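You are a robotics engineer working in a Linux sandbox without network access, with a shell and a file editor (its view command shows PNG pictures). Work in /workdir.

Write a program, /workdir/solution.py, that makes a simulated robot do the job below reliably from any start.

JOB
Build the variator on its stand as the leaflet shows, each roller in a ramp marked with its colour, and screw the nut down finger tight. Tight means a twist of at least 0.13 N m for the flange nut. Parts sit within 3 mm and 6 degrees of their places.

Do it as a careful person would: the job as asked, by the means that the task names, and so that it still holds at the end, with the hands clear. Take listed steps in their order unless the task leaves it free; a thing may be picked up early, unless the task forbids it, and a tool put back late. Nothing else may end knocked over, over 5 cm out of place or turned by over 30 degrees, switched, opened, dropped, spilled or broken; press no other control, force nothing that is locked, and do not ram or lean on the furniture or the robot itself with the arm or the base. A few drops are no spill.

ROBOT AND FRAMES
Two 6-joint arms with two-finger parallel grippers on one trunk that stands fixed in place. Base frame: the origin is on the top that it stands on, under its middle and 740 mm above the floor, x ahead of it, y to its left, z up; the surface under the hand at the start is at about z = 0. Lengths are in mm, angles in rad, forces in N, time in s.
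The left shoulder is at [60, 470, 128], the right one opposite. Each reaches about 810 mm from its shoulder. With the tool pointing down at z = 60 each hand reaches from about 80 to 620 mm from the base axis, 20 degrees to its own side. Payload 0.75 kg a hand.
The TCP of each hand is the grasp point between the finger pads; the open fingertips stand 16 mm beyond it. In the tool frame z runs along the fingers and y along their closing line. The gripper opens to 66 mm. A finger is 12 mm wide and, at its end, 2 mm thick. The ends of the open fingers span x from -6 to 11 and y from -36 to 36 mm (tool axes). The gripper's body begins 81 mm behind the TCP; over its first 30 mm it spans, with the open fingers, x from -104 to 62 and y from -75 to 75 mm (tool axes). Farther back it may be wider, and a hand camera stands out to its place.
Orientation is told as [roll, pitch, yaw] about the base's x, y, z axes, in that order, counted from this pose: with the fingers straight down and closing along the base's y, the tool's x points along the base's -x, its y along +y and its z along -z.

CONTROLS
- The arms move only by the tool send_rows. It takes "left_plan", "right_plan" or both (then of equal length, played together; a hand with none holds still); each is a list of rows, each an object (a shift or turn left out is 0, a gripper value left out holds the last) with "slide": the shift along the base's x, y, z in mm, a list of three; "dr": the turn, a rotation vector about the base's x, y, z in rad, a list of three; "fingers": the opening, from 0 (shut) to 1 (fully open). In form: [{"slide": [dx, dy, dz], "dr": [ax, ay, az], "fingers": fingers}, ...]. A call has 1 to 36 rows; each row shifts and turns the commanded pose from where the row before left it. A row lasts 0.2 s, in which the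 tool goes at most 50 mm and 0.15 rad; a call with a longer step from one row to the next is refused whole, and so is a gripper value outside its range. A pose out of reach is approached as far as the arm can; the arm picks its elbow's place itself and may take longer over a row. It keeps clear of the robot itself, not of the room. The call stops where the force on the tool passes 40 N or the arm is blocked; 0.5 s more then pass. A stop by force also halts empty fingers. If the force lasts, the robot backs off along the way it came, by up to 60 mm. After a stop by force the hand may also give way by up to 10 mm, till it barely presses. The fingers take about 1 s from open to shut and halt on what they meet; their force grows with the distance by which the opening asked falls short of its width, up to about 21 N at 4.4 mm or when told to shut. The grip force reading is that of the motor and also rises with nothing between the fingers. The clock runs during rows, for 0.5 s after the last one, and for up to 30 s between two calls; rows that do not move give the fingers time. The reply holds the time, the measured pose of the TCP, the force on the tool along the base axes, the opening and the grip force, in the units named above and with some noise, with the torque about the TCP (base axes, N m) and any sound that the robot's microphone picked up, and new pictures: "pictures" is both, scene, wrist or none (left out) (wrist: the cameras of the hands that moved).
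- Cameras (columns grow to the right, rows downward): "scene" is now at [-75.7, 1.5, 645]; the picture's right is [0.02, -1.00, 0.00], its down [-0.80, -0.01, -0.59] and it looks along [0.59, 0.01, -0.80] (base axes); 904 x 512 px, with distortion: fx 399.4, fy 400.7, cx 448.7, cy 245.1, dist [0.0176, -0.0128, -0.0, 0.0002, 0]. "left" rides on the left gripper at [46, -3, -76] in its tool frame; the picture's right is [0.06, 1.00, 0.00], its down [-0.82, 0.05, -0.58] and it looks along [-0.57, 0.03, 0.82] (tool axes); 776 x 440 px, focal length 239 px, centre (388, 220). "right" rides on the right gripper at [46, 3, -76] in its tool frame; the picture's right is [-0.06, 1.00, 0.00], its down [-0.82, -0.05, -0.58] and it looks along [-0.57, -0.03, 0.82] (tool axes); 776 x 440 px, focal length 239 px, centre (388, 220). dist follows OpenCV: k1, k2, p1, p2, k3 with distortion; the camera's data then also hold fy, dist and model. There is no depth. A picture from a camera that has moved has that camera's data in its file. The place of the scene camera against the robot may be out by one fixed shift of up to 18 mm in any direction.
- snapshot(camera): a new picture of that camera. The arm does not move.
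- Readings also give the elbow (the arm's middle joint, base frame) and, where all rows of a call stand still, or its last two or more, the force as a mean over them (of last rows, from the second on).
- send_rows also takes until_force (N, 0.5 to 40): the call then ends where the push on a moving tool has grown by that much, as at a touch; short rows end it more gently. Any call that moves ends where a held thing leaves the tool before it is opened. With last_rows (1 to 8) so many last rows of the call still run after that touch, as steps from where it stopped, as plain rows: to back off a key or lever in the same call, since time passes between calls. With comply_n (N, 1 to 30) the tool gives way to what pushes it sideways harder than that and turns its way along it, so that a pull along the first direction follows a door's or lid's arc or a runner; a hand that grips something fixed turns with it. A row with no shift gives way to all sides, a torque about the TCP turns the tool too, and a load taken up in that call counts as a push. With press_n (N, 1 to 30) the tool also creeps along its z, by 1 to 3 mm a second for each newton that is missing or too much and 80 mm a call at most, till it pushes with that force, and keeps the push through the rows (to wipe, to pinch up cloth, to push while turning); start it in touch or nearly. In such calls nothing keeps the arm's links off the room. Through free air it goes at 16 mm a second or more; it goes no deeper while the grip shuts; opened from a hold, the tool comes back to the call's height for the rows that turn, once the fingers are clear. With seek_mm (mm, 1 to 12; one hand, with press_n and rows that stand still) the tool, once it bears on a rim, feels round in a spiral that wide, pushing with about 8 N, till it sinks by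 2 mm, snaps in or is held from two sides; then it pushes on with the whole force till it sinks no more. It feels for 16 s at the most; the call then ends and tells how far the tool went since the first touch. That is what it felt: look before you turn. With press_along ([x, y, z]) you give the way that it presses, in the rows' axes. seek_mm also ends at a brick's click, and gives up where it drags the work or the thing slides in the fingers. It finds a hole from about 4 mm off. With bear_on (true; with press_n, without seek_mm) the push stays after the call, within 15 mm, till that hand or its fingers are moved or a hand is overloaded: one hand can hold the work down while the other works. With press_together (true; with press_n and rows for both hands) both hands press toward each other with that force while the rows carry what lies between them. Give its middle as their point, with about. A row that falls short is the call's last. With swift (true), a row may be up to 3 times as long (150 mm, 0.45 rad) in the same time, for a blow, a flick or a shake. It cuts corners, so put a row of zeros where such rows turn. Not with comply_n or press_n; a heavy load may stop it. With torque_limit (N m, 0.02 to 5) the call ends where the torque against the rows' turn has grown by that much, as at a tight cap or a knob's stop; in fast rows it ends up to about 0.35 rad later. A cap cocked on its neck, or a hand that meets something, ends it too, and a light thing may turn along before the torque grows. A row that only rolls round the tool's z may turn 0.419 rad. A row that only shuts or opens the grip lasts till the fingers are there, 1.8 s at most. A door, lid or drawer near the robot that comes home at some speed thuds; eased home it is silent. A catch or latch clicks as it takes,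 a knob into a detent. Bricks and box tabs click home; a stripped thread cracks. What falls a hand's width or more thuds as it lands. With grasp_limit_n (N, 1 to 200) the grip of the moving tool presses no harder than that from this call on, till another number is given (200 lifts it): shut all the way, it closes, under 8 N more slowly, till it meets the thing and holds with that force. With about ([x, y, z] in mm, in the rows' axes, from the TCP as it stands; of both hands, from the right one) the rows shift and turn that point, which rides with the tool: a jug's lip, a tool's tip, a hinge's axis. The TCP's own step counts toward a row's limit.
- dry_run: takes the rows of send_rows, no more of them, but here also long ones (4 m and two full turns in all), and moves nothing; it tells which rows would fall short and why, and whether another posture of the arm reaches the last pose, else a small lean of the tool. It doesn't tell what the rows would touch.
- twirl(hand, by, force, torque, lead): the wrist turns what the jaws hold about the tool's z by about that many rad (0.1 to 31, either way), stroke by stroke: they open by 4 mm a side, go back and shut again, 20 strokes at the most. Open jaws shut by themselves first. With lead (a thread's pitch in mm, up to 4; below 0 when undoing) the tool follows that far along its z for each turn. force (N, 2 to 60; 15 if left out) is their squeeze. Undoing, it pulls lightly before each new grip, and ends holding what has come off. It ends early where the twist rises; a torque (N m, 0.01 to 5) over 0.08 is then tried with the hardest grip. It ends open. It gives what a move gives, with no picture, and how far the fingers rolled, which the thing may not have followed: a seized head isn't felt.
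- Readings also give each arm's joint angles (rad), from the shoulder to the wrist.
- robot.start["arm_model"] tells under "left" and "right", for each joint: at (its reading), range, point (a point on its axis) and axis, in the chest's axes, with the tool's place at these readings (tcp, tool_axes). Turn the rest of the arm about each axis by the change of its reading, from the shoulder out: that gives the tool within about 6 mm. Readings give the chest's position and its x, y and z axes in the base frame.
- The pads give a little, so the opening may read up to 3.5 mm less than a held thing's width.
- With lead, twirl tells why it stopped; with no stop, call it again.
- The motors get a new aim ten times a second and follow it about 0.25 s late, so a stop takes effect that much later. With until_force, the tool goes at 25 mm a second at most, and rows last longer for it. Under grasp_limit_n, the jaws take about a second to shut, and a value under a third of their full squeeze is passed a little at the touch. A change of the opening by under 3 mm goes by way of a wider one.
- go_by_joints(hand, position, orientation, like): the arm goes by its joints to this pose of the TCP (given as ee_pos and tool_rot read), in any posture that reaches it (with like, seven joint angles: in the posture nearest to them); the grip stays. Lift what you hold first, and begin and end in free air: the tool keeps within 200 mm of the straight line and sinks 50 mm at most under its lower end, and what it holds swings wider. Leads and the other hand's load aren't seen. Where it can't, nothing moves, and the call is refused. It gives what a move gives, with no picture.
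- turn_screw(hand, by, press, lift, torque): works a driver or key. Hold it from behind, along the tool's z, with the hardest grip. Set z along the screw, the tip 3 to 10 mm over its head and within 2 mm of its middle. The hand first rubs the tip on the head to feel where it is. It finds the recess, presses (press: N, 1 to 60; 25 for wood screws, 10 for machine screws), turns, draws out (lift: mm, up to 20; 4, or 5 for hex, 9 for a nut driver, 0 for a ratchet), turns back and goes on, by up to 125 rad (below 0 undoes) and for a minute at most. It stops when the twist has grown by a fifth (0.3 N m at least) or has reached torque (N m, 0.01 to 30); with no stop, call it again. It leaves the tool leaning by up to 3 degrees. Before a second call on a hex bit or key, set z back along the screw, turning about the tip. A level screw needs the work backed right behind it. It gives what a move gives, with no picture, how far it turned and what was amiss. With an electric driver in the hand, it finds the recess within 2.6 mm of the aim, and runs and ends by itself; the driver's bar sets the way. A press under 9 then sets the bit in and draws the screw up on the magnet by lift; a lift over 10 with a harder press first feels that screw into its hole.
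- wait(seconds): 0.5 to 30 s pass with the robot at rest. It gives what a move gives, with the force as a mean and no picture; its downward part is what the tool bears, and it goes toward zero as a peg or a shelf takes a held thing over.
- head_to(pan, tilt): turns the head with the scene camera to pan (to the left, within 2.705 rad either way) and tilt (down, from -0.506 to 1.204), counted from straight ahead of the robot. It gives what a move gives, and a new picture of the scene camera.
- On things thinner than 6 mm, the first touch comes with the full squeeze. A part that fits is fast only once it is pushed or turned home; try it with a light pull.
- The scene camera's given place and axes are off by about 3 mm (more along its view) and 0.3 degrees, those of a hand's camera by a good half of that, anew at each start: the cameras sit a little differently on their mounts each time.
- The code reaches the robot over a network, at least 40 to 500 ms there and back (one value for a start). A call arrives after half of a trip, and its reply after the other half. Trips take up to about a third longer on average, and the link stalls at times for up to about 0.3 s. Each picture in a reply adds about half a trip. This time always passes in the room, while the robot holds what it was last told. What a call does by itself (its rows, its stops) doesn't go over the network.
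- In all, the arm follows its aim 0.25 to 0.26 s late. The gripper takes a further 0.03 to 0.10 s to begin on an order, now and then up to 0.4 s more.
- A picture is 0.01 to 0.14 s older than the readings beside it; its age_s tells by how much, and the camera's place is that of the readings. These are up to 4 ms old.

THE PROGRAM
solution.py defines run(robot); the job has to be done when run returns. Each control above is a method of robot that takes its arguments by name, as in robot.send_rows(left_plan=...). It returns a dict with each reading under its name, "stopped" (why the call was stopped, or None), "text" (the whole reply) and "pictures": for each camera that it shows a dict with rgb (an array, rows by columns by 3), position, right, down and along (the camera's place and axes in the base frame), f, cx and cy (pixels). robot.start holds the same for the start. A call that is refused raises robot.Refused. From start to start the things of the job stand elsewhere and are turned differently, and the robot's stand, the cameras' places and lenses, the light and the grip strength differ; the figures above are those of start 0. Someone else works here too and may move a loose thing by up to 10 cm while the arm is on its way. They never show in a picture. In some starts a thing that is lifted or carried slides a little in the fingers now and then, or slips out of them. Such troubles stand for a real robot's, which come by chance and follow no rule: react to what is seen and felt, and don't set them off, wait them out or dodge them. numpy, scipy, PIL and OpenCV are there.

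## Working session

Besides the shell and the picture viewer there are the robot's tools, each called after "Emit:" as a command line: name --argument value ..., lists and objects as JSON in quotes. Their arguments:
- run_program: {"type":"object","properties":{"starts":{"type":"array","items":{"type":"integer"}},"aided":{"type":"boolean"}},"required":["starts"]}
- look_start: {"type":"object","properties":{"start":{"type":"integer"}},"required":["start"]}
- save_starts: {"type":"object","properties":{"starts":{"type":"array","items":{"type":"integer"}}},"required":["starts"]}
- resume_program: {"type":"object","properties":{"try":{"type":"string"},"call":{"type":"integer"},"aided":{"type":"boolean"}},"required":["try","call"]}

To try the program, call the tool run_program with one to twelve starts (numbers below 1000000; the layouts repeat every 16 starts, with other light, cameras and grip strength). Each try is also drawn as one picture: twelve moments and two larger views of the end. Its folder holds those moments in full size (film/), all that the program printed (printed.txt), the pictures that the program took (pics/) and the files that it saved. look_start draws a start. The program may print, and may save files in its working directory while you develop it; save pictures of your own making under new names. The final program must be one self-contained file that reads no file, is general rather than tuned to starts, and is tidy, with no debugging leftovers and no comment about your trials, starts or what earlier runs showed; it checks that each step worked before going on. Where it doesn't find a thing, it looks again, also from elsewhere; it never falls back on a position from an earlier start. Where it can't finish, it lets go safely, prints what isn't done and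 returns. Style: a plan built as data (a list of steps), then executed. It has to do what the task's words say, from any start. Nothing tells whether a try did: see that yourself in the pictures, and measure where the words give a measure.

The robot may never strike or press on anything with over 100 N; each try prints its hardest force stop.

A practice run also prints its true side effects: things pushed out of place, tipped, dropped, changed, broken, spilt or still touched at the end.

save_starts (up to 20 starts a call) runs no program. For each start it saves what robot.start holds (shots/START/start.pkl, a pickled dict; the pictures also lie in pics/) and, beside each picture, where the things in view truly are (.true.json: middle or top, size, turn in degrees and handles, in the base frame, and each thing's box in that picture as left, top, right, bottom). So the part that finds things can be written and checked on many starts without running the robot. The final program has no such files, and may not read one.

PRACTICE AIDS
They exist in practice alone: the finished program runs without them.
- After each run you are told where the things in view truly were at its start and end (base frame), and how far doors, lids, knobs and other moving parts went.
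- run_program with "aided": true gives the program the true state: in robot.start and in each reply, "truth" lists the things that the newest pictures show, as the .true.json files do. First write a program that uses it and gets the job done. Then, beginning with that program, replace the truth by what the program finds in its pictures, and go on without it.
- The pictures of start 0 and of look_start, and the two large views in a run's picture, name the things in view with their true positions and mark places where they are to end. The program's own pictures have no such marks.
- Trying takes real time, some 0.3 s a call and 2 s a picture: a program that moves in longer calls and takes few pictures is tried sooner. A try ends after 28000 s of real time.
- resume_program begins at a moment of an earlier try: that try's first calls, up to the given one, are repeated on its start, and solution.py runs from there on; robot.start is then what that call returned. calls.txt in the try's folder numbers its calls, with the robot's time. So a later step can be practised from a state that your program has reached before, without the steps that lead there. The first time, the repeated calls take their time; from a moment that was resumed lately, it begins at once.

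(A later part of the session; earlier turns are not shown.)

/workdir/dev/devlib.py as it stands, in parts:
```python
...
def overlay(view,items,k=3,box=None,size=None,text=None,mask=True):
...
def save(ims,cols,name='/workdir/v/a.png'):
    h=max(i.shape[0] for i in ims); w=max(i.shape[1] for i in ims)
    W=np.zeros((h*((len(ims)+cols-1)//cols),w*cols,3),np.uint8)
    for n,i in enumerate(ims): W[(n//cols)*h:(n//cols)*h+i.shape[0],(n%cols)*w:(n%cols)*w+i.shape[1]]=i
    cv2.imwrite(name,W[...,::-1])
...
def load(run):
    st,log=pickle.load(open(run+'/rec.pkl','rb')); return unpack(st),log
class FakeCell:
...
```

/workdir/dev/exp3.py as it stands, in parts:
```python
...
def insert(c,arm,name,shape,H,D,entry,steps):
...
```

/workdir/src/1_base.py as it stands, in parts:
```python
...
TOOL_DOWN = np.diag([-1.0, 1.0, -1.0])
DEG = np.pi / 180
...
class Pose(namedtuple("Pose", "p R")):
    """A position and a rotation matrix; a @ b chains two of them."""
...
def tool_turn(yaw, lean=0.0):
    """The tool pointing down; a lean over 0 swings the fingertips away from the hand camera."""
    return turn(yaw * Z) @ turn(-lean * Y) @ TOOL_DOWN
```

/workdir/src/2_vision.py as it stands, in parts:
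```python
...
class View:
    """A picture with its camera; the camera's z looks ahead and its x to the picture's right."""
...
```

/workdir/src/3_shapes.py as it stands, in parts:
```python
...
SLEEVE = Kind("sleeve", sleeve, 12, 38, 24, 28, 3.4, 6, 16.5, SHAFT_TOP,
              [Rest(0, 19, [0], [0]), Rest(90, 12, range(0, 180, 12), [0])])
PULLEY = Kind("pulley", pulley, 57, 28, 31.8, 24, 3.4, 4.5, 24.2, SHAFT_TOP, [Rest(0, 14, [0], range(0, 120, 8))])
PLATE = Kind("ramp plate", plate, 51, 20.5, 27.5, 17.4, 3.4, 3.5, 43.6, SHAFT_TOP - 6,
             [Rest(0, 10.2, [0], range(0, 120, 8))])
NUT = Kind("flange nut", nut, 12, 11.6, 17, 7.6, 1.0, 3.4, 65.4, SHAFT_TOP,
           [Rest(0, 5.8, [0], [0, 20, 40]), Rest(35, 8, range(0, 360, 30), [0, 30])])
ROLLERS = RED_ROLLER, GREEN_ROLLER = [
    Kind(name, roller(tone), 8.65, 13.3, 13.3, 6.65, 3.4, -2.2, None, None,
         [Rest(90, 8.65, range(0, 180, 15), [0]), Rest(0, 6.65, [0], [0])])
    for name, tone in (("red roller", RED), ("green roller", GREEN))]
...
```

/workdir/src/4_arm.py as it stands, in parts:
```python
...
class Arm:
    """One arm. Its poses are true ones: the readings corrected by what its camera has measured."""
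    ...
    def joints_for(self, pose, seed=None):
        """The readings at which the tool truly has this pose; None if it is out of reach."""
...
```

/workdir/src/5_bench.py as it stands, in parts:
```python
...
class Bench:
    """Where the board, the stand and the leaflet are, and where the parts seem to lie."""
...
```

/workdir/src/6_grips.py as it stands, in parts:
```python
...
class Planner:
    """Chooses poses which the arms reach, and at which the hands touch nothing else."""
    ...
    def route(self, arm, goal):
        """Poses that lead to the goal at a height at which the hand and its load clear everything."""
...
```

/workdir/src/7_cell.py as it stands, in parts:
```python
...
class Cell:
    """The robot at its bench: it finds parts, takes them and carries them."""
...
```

```bash
cd /workdir; sort -n v/mem.txt | tail -1; ls runs | tail -5; cut -c1-170 runs/018_start2/out.txt | head -105; echo ...; cut -c1-200 runs/018_start2/out.txt | tail -22
```

```text
756
017_start4
018_start12
018_start2
018_start3
018_start7
   0   0  get_ready
   0   0    survey
   5   3    survey ->  {'sleeve': '([392.  -96.9  28.4] [ 135.  -125.1   18.9] [ 298.7 -231.    21.5])', 'pulley': '([408.5 142.9  24.1] [369.6 128.1  23.9])', 'ramp plat
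  12   4    #0 shape fit[-0.9  0.4 -0.2]<t0 y-0> sh1.00 n80 d [-0.9  0.4 -0.2]
  12   4    #1 bare_stand fit[288.9 -47.   14.9]<t3 y-6> sh0.97 n181 d [-15.7  16.   14.9]
  12   4    #2 bare_stand fit[288.9 -47.   14.9]<t3 y-6> sh0.97 n181 d [-0. -0.  0.]
  12   4    calibrate ->  [ 0.1  0.3  0.3 -3.   1.4 -5.8] [ 8.3  3.1 -0.7 -0.1 -0.   0.1]
  16   5    #3 shape fit[-0.  0. -0.]<t0 y-0> sh1.00 n80 d [-0.  0. -0.]
  16   5    #4 bare_stand fit[303.9 -62.5   9.3]<t0 y0> sh0.97 n184 d [-0.7  0.4  9.3]
  16   5    #5 bare_stand fit[303.9 -62.6   9.3]<t0 y0> sh0.97 n184 d [-0. -0.  0.]
  16   5    calibrate ->  [ 0.5  0.6  0.2 -3.   1.2 -5.2] [11.3  0.1  1.2  0.1 -0.2 -0.1]
  22   6    #6 shape fit[-0.  0. -0.]<t0 y-0> sh1.00 n80 d [-0.  0. -0.]
  22   6    #7 bare_stand fit[304.7 -61.8  10.5]<t0 y0> sh0.93 n183 d [ 0.1  1.2 10.5]
  22   6    #8 bare_stand fit[304.7 -61.8  10.5]<t0 y0> sh0.92 n183 d [-0. -0. -0.]
  22   6    calibrate ->  [ 0.6  0.6  0.1 -2.9  1.3 -5.2] [11.4 -0.4  0.7 -0.3 -0.3 -0.2]
  22   6  is_ready
  22   6  is_ready -> True 
  22   6  mount sleeve
  22   6    inspect sleeve [392.  -96.9  28.4]
  26   7      #9 sleeve fit[391.1 -98.    9.5]<t0 y0> sh0.78 n82 d [ -0.9  -1.1 -18.9]
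  26   7    inspect -> (right [391.1 -98.    9.5]<t0 y0>) 
  26   7    pick right sleeve [391.1 -98.    9.5]<t0 y0> [393.3 -95.5  48. ]<t0 y45>
  30   9      #10 sleeve fit[390.7 -97.7   9.5]<t0 y0> sh0.79 n81 d [-0.4  0.3 -0. ]
  34  12      #11 sleeve fit[390.7 -97.4   9.3]<t1 y0> sh0.88 n81 d [ 0.   0.2 -0.2]
  36  13      set_fingers ->  0 w 23.2
  38  14      #12 sleeve fit[ 4.   0.1 37.7]<t0 y45> sh0.88 n57 d [ 0.2 -0.1 -0.5]
  41  15    #13 sleeve fit[ 4.1 -0.  37.7]<t0 y45> sh0.96 n57 d [ 0.1 -0.1 -0. ]
  41  15    #14 bare_stand fit[305.2 -62.8   9.9]<t0 y0> sh0.98 n117 d [ 0.6  0.1 -0.1]
  46  18    lower [305.2 -62.8  26.4]<t0 y10>
  65  28    lower ->  gap 2.2 [([295.0, -59.0, 47.0], 50.0, 0)]
  66  30    set_fingers ->  36 w 36.2
  68  31  is_mounted sleeve
  70  32    #15 sleeve fit[304.3 -62.9  26.5]<t0 y0> sh0.62 n82 d [-0.9 -0.1  0. ]
  70  32    #16 sleeved_stand fit[304.6 -62.5  10.4]<t0 y0> sh0.92 n129 d [-0.5  0.3  0.4]
  70  32  is_mounted -> True 
  70  32  mount pulley
  70  32    inspect pulley [408.5 142.9  24.1]
  79  34      #17 shape fit[ 0.6 -0.7  0.4]<t0 y0> sh0.91 n80 d [ 0.6 -0.7  0.4]
  79  34      #18 sleeved_stand fit[293.4 -68.4  13.1]<t2 y0> sh0.89 n142 d [-11.2  -5.8  12.7]
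  79  34      #19 sleeved_stand fit[293.5 -70.9  12.4]<t0 y1> sh0.71 n141 d [ 0.1 -2.5 -0.6]
  79  34      calibrate ->  [-0.6  0.1  0.1  0.4 -0.1 -0.9] [ 8.3  6.5 -0.5  0.1  0.1  0. ]
  83  35      #20 shape fit[ 0.1 -0.   0.1]<t0 y0> sh1.00 n80 d [ 0.1 -0.   0.1]
  83  35      #21 sleeved_stand fit[301.5 -59.2   8.2]<t2 y-0> sh0.94 n139 d [-3.1  3.4  7.8]
  83  35      #22 sleeved_stand fit[301.5 -59.2   8.2]<t2 y-0> sh0.94 n139 d [ 0. -0. -0.]
  83  35      calibrate ->  [-3.5  0.3 -0.6  0.5  1.7 -3.5] [-10.5 -12.7  -1.1   2.2  -3.5  -0.7]
  86  36      #23 pulley fit[400.1 148.4   9.9]<t1 y68> sh0.90 n399 d [ -8.4   5.5 -14.2]
  86  36    inspect -> (left [400.1 148.4   9.9]<t1 y68>) 
  86  36    transfer -> ([400.1 148.4   9.9]<t1 y68> [403.  147.2  45.9]<t1 y-37> [139.3   0.6   0. ]<t0 y25>) 
  86  36    pick left pulley [400.1 148.4   9.9]<t1 y68> [403.  147.2  45.9]<t1 y-37>
  90  38      #24 pulley fit[400.4 148.8  10.2]<t2 y68> sh0.88 n332 d [0.3 0.3 0.3]
  92  40      #25 pulley fit[400.4 149.3  10.1]<t2 y68> sh0.84 n309 d [-0.   0.5 -0.1]
  94  41      set_fingers ->  0 w 31.5
  96  42      #26 pulley fit[ 3.9  0.2 35.5]<t0 y-105> sh0.87 n269 d [-0.   0.2  0.1]
  96  42    set_down left [139.3   0.6   0. ]<t0 y25>
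 101  43      #27 pulley fit[ 3.9  0.2 35.5]<t0 y-105> sh0.81 n269 d [ 0. -0. -0.]
 109  48      set_fingers ->  50 w 49.7
 111  49    inspect pulley [139.3   0.6  14. ]
 120  51      #28 pulley fit[143.4   5.    0.9]<t0 y24> sh0.85 n402 d [  4.1   4.4 -13.1]
 120  51    inspect -> (right [143.4   5.    0.9]<t0 y24>) 
 120  51    pick right pulley [143.4   5.    0.9]<t0 y24> [143.8   8.2  36.9]<t0 y84>
 124  53      #29 pulley fit[143.1   4.7   0.8]<t0 y24> sh0.82 n320 d [-0.3 -0.3 -0.2]
 132  59      #30 pulley fit[142.4   5.    0.6]<t0 y24> sh0.79 n306 d [-0.7  0.2 -0.1]
 133  60      set_fingers ->  0 w 30.9
 135  61      #31 pulley fit[ 2.6 -0.  36.4]<t0 y60> sh0.79 n273 d [-0.6 -0.1  0.2]
 139  62    #32 pulley fit[ 2.6 -0.1 36.4]<t0 y60> sh0.79 n273 d [ 0. -0.  0.]
 139  62    #33 sleeved_stand fit[304.6 -62.5  10.4]<t0 y0> sh0.00 n0 d [0. 0. 0.]
 144  65    lower [304.6 -62.5  34.6]<t0 y30>
 157  72    lower ->  gap -1.3 [([295.0, -60.0, 49.0], 149.0, 0)]
 159  74    set_fingers ->  44 w 44.0
 161  75  is_mounted pulley
 164  76    #34 pulley fit[304.7 -62.6  33.7]<t0 y30> sh0.83 n412 d [ 0.1 -0.  -0.9]
 164  76    #35 pulley fit[304.7 -62.6  33.7]<t0 y30> sh0.84 n412 d [ 0.1 -0.  -0.9]
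 164  76  is_mounted -> True 
 164  76  lay_roller red roller 0
 164  76    inspect red roller [ 251.8 -261.3   18.6]
 166  77      #36 red roller fit[ 254.8 -266.6   18.1]<t90 y90> sh0.82 n44 d [ 3.  -5.3 -0.5]
 166  77    inspect -> (right [ 254.8 -266.6   18.1]<t90 y90>) 
 166  77    pick right red roller [ 254.8 -266.6   18.1]<t90 y90> [ 258.2 -259.9   36.8]<t0 y-0>
 171  79      #37 red roller fit[ 253.4 -266.4   18.8]<t90 y90> sh0.93 n42 d [-1.4  0.2  0.7]
 173  81      #38 red roller fit[ 253.1 -266.5   18.9]<t90 y90> sh0.89 n44 d [-0.3 -0.1  0.1]
 175  82      set_fingers ->  0 w 12.8
 177  83      #39 red roller fit[ 3.1 -6.6 18.5]<t90 y90> sh0.95 n20 d [-0.1  0.  -0.2]
 181  84    #40 red roller fit[ 3.1 -6.5 18.5]<t90 y90> sh0.55 n22 d [0.  0.1 0.1]
 181  84    #41 pulley fit[304.9 -63.2  33.1]<t0 y30> sh0.87 n266 d [ 0.1 -0.7 -0.6]
 185  86    lower [333.8 -54.4  49.5]<t90 y119>
 188  88    lower ->  gap -0.3 
 190  90    set_fingers ->  22 w 21.8
 192  91  is_laid red roller 0
 194  92    #42 pulley fit[305.  -62.8  33.6]<t0 y29> sh0.85 n387 d [0.1 0.4 0.5]
 194  92    #43 red roller fit[332.2 -55.5  50.1]<t90 y119> sh0.52 n44 d [-0.1 -0.4  0.1]
 194  92  is_laid -> True 
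 194  92  lay_roller red roller 2
 194  92    inspect red roller [ 306.8 -197.9   18.6]
 197  93      #44 red roller fit[ 309.8 -204.8   18. ]<t90 y90> sh0.82 n44 d [ 3.  -6.9 -0.6]
 197  93    inspect -> (right [ 309.8 -204.8   18. ]<t90 y90>) 
 197  93    pick right red roller [ 309.8 -204.8   18. ]<t90 y90> [ 313.2 -198.1   36.7]<t0 y0>
 202  95      #45 red roller fit[ 308.8 -204.7   18.4]<t90 y91> sh0.86 n42 d [-1.   0.1  0.4]
 204  97      #46 red roller fit[ 308.8 -204.7   18.2]<t90 y91> sh0.77 n44 d [-0.   0.  -0.2]
 205  98      set_fingers ->  0 w 12.7
 207  99      #47 red roller fit[ 3.7 -6.8 18.7]<t90 y90> sh0.82 n22 d [ 0.1 -0.1 -0. ]
 211 100    #48 red roller fit[ 3.8 -6.8 18.5]<t90 y89> sh0.91 n22 d [ 0.  -0.  -0.2]
 211 100    #49 pulley fit[304.2 -62.3  33.7]<t0 y29> sh0.66 n179 d [-0.8  0.6  0.1]
 220 106    lower [275.5 -52.9  50.1]<t90 y60>
 224 108    lower ->  gap 0.3 
 226 110    set_fingers ->  22 w 21.9
...
 435 215  is_laid green roller 5
 441 216    #90 pulley fit[304.5 -64.   33.5]<t0 y29> sh0.81 n395 d [ 0.1 -0.1  0.1]
 441 216    #91 green roller fit[325.1 -83.4  49.9]<t90 y59> sh0.43 n44 d [ 0.2  0.3 -0. ]
 441 216  is_laid -> False 
 441 216  lay_roller green roller 5
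 441 216    survey 0
 446 218    survey ->  {'ramp plate': '([ 413.4 -309.4   20.4] [ 432.5 -323.2   19.8])', 'flange nut': '([ 146.8 -132.1    5.5] [ 241.4 -115.1   31. ] [ 254.3 -203.9   17.1])', 'green roller': '()', '
 446 218    survey 1
 449 219    survey ->  {'ramp plate': '([ 414.6 -309.3   20.2])', 'flange nut': '([ 147.8 -131.8    5.4] [ 242.2 -115.3   31.3] [ 254.5 -209.7   17.1])', 'green roller': '()', 'red roller': '()'}
 449 219    survey 2
 453 220    survey ->  {'ramp plate': '([ 412.8 -309.3   20.3] [ 422.3 -336.5   20.5])', 'flange nut': '([ 146.1 -131.8    5.6] [ 240.4 -117.6   31.3] [ 252.6 -197.9   17.2])', 'green roller': '()', '
 453 220    FAILED no green roller was found
lay green roller 3 in a ramp of its colour: no green roller was found
 453 220  is_laid green roller 5
 458 221    #92 pulley fit[304.3 -63.9  33.6]<t0 y29> sh0.79 n392 d [-0.1  0.1  0. ]
 458 221    #93 green roller fit[324.8 -83.3  49.9]<t90 y59> sh0.27 n44 d [ 0.1  0.4 -0. ]
 458 221  is_laid -> False 
 458 221  clear_hands
 462 222  hands_are_clear
 462 222  hands_are_clear -> True 
Not done: lay green roller 3 in a ramp of its colour; set the ramp plate on, its slides over the ribs; start the flange nut on the thread; screw the flange nut down finger tight
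cpu 37 mem 197
```

```bash
cd /workdir && cut -c1-170 runs/018_start12/out.txt | tail -62; for s in 3 7; do ls runs/018_start$s; tail -5 runs/018_start$s/out.txt; done
```

```text
lay red roller 3 in a ramp of its colour: no red roller was found
 355 199  is_laid red roller 4
 361 200    #71 pulley fit[301.5 -50.4  34. ]<t0 y30> sh0.80 n395 d [-0.1 -0.1  0.5]
 361 200    #72 red roller fit[294.1 -81.2  50.4]<t90 y-0> sh0.00 n44 d [-0.6 -3.2  0. ]
 361 200  is_laid -> False 
 361 200  lay_roller red roller 4
 361 200    survey 0
 366 202    survey ->  {'ramp plate': '([ 433.8 -117.    20.5] [ 246.6 -315.2   19.9])', 'flange nut': '([ 164.7 -201.8    5.3] [ 246.2 -106.6   18. ] [246.1   5.6  18. ]
 366 202    survey 1
 369 203    survey ->  {'ramp plate': '([ 433.  -115.1   20.3] [ 250.1 -301.4   10.4])', 'flange nut': '([ 164.1 -199.8    5.4] [246.    6.5  17.9] [ 238.7 -101.    31.4]
 369 203    survey 2
 373 204    survey ->  {'ramp plate': '([ 433.2 -119.6   20.4] [ 246.3 -318.5   20. ])', 'flange nut': '([ 163.8 -204.2    5.4] [ 238.2 -106.5   31.2] [237.6   2.6  31. ]
 373 204    FAILED no red roller was found
lay red roller 3 in a ramp of its colour: no red roller was found
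 373 204  is_laid red roller 4
 378 205    #73 pulley fit[301.5 -50.8  33.3]<t0 y30> sh0.76 n394 d [-0.  -0.4 -0.7]
 378 205    #74 red roller fit[293.9 -78.4  49.7]<t90 y-0> sh0.00 n44 d [-0.8  0.   0. ]
 378 205  is_laid -> False 
 378 205  lay_roller red roller 4
 378 205    survey 0
 383 207    survey ->  {'ramp plate': '([ 433.9 -116.9   20.5] [ 251.7 -319.9   10. ])', 'flange nut': '([ 164.7 -201.9    5.3] [ 246.3 -106.3   17.8] [ 250.9 -164.9   17
 383 207    survey 1
 387 208    survey ->  {'ramp plate': '([ 433.  -115.1   20.2] [ 243.2 -297.1   20.5])', 'flange nut': '([ 164.  -199.7    5.2] [237.8   7.8  31.1] [ 254.3 -102.1   29. ]
 387 208    survey 2
 390 209    survey ->  {'ramp plate': '([ 433.3 -119.2   20.4] [ 251.  -206.5   10.1])', 'flange nut': '([ 164.  -204.     5.4] [ 238.4 -106.6   31.2] [244.6   3.5  17.8]
 390 209    FAILED no red roller was found
lay red roller 3 in a ramp of its colour: no red roller was found
 390 209  is_laid red roller 4
 396 210    #75 pulley fit[301.5 -50.8  33.5]<t0 y30> sh0.77 n396 d [-0.   0.   0.3]
 396 210    #76 red roller fit[294.5 -81.8  49.9]<t90 y-0> sh0.05 n44 d [-0.2 -3.4 -0. ]
 396 210  is_laid -> False 
 396 210  lay_roller red roller 4
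 396 210    survey 0
 401 212    survey ->  {'ramp plate': '([ 434.  -117.2   20.3] [ 245.9 -171.5   20.2])', 'flange nut': '([ 164.7 -201.9    5.5] [ 239.1 -104.7   31.2] [238.6   6.1  30.8]
 401 212    survey 1
 404 213    survey ->  {'ramp plate': '([ 433.2 -115.1   20.2] [ 245.7 -291.6   20.5])', 'flange nut': '([ 164.  -199.7    5.3] [244.5   8.3  17.9] [ 238.3 -101.7   31.1]
 404 213    survey 2
 408 214    survey ->  {'ramp plate': '([ 433.1 -119.4   20.4] [ 245.3 -205.3   20.2])', 'flange nut': '([ 163.8 -204.1    5.4] [ 245.5 -109.1   17.8] [246.   2.  18.])',
 408 214    FAILED no red roller was found
lay red roller 3 in a ramp of its colour: no red roller was found
 408 214  is_laid red roller 4
 414 215    #77 pulley fit[301.6 -50.8  33.7]<t0 y30> sh0.78 n394 d [ 0.1 -0.   0.2]
 414 215    #78 red roller fit[294.5 -81.9  50.1]<t90 y-0> sh0.02 n44 d [-0.3 -3.5 -0. ]
 414 215  is_laid -> False 
 414 215  lay_roller red roller 4
 414 215    survey 0
 419 217    survey ->  {'ramp plate': '([ 433.9 -117.    20.5] [ 246.8 -201.9   20.2])', 'flange nut': '([ 164.8 -201.9    5.5] [ 246.5 -106.    17.8] [ 249.  -167.4   17
 419 217    survey 1
 422 218    survey ->  {'ramp plate': '([ 433.1 -115.1   20.2] [ 253.1 -293.4   20.2])', 'flange nut': '([ 164.  -199.7    5.2] [237.4   8.1  31.1] [ 245.7 -103.5   18. ]
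 422 218    survey 2
 425 219    survey ->  {'ramp plate': '([ 433.3 -119.5   20.4] [ 268.7 -339.8   10.2])', 'flange nut': '([ 163.8 -204.1    5.4] [ 238.1 -106.9   31.2] [ 251.5 -170.8   15
 425 219    FAILED no red roller was found
lay red roller 3 in a ramp of its colour: no red roller was found
 425 219  is_laid red roller 4
 431 220    #79 pulley fit[301.4 -50.4  34.1]<t0 y30> sh0.81 n393 d [-0.2  0.5  0.4]
 431 220    #80 red roller fit[294.3 -81.3  50.5]<t90 y-0> sh0.00 n44 d [-0.4 -3.4 -0. ]
 431 220  is_laid -> False 
 431 220  clear_hands
 435 221  hands_are_clear
 435 221  hands_are_clear -> True 
Not done: lay red roller 3 in a ramp of its colour; lay green roller 1 in a ramp of its colour; lay green roller 2 in a ramp of its colour; lay green roller 3 in a ramp o
cpu 44 mem 193
out.txt
pics
printed.txt
rec
rec.pkl
solution.py
 109  42      #26 pulley fit[ 4.7 -0.  36.2]<t0 y-120> sh0.85 n275 d [0.9 0.  0.2]
 109  42    set_down left [116.7 -77.7   0. ]<t0 y36>
 116  43      #27 pulley fit[ 4.3 -0.  42. ]<t1 y-117> sh0.71 n280 d [-0.4 -0.   5.8]
 124  48      set_fingers ->  49 w 49.4
 127  49    inspect pulley [116.7 -77.7  14. ]
out.txt
pics
printed.txt
rec
rec.pkl
solution.py
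  32   9      #10 sleeve fit[ 145.  -154.9   11.6]<t88 y-1> sh0.59 n118 d [-0.4 -0.3 -0.2]
  34  11      #11 sleeve fit[ 145.3 -154.9   12.3]<t89 y1> sh0.77 n62 d [ 0.3 -0.   0.7]
  35  12      set_fingers ->  0 w 22.9
  37  13      #12 sleeve fit[27.9 -0.7 26.3]<t60 y-1> sh0.88 n42 d [-0.   0.1  0.5]
  37  13    set_down right [ 130.9 -150.7    0. ]<t0 y18>
```

View /workdir/runs/018_start12/film.png

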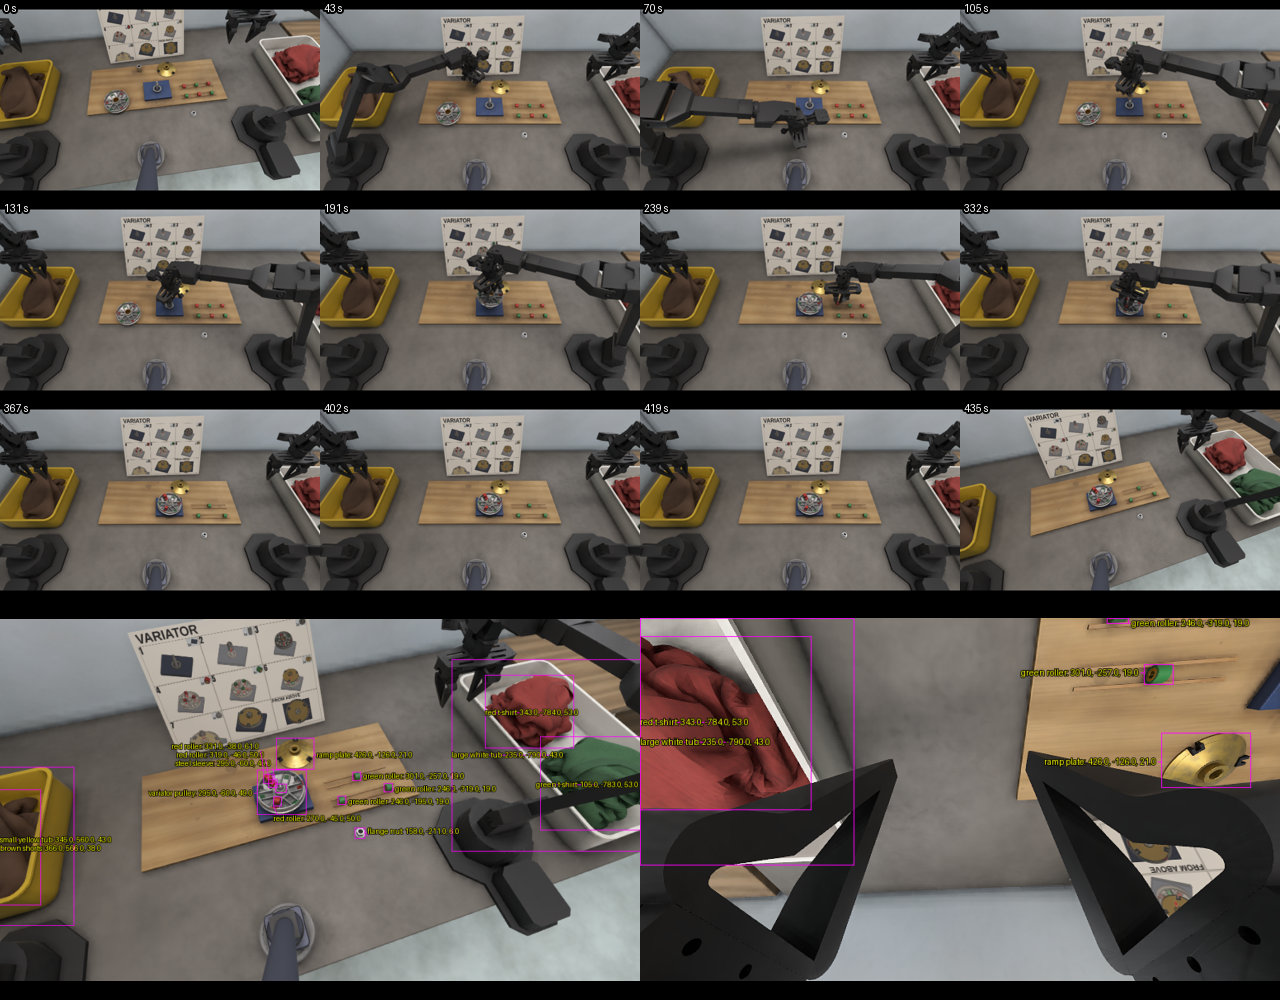

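```bash
cd /workdir && grep -n -E "is_laid|lower ->|feel|FAILED|lay_roller" runs/018_start12/out.txt | head -20 | cut -c1-110; grep -A2 "is_laid .* roller" runs/018_start2/out.txt | grep "roller fit" | awk '{print $3,$(NF-6),$(NF-5),$(NF-4)}' | tr '\n' ';'
cat > dev/fv.py <<'E'
# view recorded fits: python dev/fv.py run idx...
import sys; sys.path.insert(0,'dev')
from devlib import *
def fits(run): return pickle.load(open(glob.glob('/workdir/runs/'+run+'*')[0]+'/fits.pkl','rb'))
def get(F,i):
    n,nm,pic,cam,clear,pose,share=F[i]
    v=View({**pic,'rgb':cv2.imread(pic['rgb'])[...,::-1]},Pose(*cam)); v.clear=cv2.imdecode(clear,0).astype(np.float32)/255
    K={k.name:k.shape for k in(SLEEVE,PULLEY,PLATE,NUT,*ROLLERS)}
    return v,K.get(nm) or globals().get(nm),Pose(*pose),share,nm
if __name__=='__main__':
    ims=[]
    for a in sys.argv[1:]:
        if '_' in a: F=fits(a); continue
        v,sh,P,share,nm=get(F,int(a.rstrip('f')))
        ims.append(overlay(v,[(sh,P)],size=int(os.environ.get('S',300)),box=(0,0,776,440) if a.endswith('f') else None,text='%s %s %.2f'%(a,nm,share)))
    save(ims,int(os.environ.get('C',5)))
E
python dev/fv.py 018_start2 43 $(grep -A2 "is_laid .* roller" runs/018_start2/out.txt | grep "roller fit" | awk '{print substr($3,2)}' | sed -n 2,7p) 018_start12 $(grep -A2 "is_laid .* roller" runs/018_start12/out.txt | grep "roller fit" | awk '{print substr($3,2)}' | head -3)
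cat > /tmp/t.py <<'E'
import sys; sys.path.insert(0,'dev')
from sv import *
st=pickle.load(open('shots/3/start.pkl','rb')); c=Cell(FakeCell(st)); b=Bench(st['pictures']['scene']); pl=Planner(b,c.right)
a=c.left; a.q=a.joints_for(Pose(np.array([116.7,-77.7,60]),tool_turn(-84*DEG)))
Arm.within_reach=lambda s,p:(print('height asked',p.p[2].round()),p)[1]
pl.route(a,Pose(np.array([330,470,200.]),TOOL_DOWN))
E
timeout 30 python /tmp/t.py
```

```text
52: 132  68    lower ->  gap 0.5 [([295.0, -60.0, 46.0], -94.0, 1)]
82: 214 113    lower ->  gap -0.8 [([296.0, -59.0, 49.0], 30.0, 0)]
88: 220 117  lay_roller red roller 0
100: 251 136    lower ->  gap 1.0 
102: 255 139  is_laid red roller 0
105: 256 140  is_laid -> False 
106: 256 140  lay_roller red roller 0
122: 294 164      feel_in [331.  -40.6  49.9]<t90 y122> 6.05
123: 298 166    lower ->  gap 0.9 
125: 301 169  is_laid red roller 0
128: 303 170  is_laid -> True 
129: 303 170  lay_roller red roller 2
141: 338 191    lower ->  gap 0.4 
143: 342 194  is_laid red roller 2
146: 344 195  is_laid -> True 
147: 344 195  lay_roller red roller 4
154: 355 199    FAILED no red roller was found
156: 355 199  is_laid red roller 4
159: 361 200  is_laid -> False 
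160: 361 200  lay_roller red roller 4
#43 y119> sh0.52 n44;#51 sh0.66 n44 d;#60 sh0.86 n42 d;#69 n44 d [;#77 y-61> sh0.83 n42;#85 n44 d [;#87 n44 d [;#89 sh0.45 n44 d;#91 n44 d [;#93 n44 d [;height asked 635.0
height asked 635.0
```

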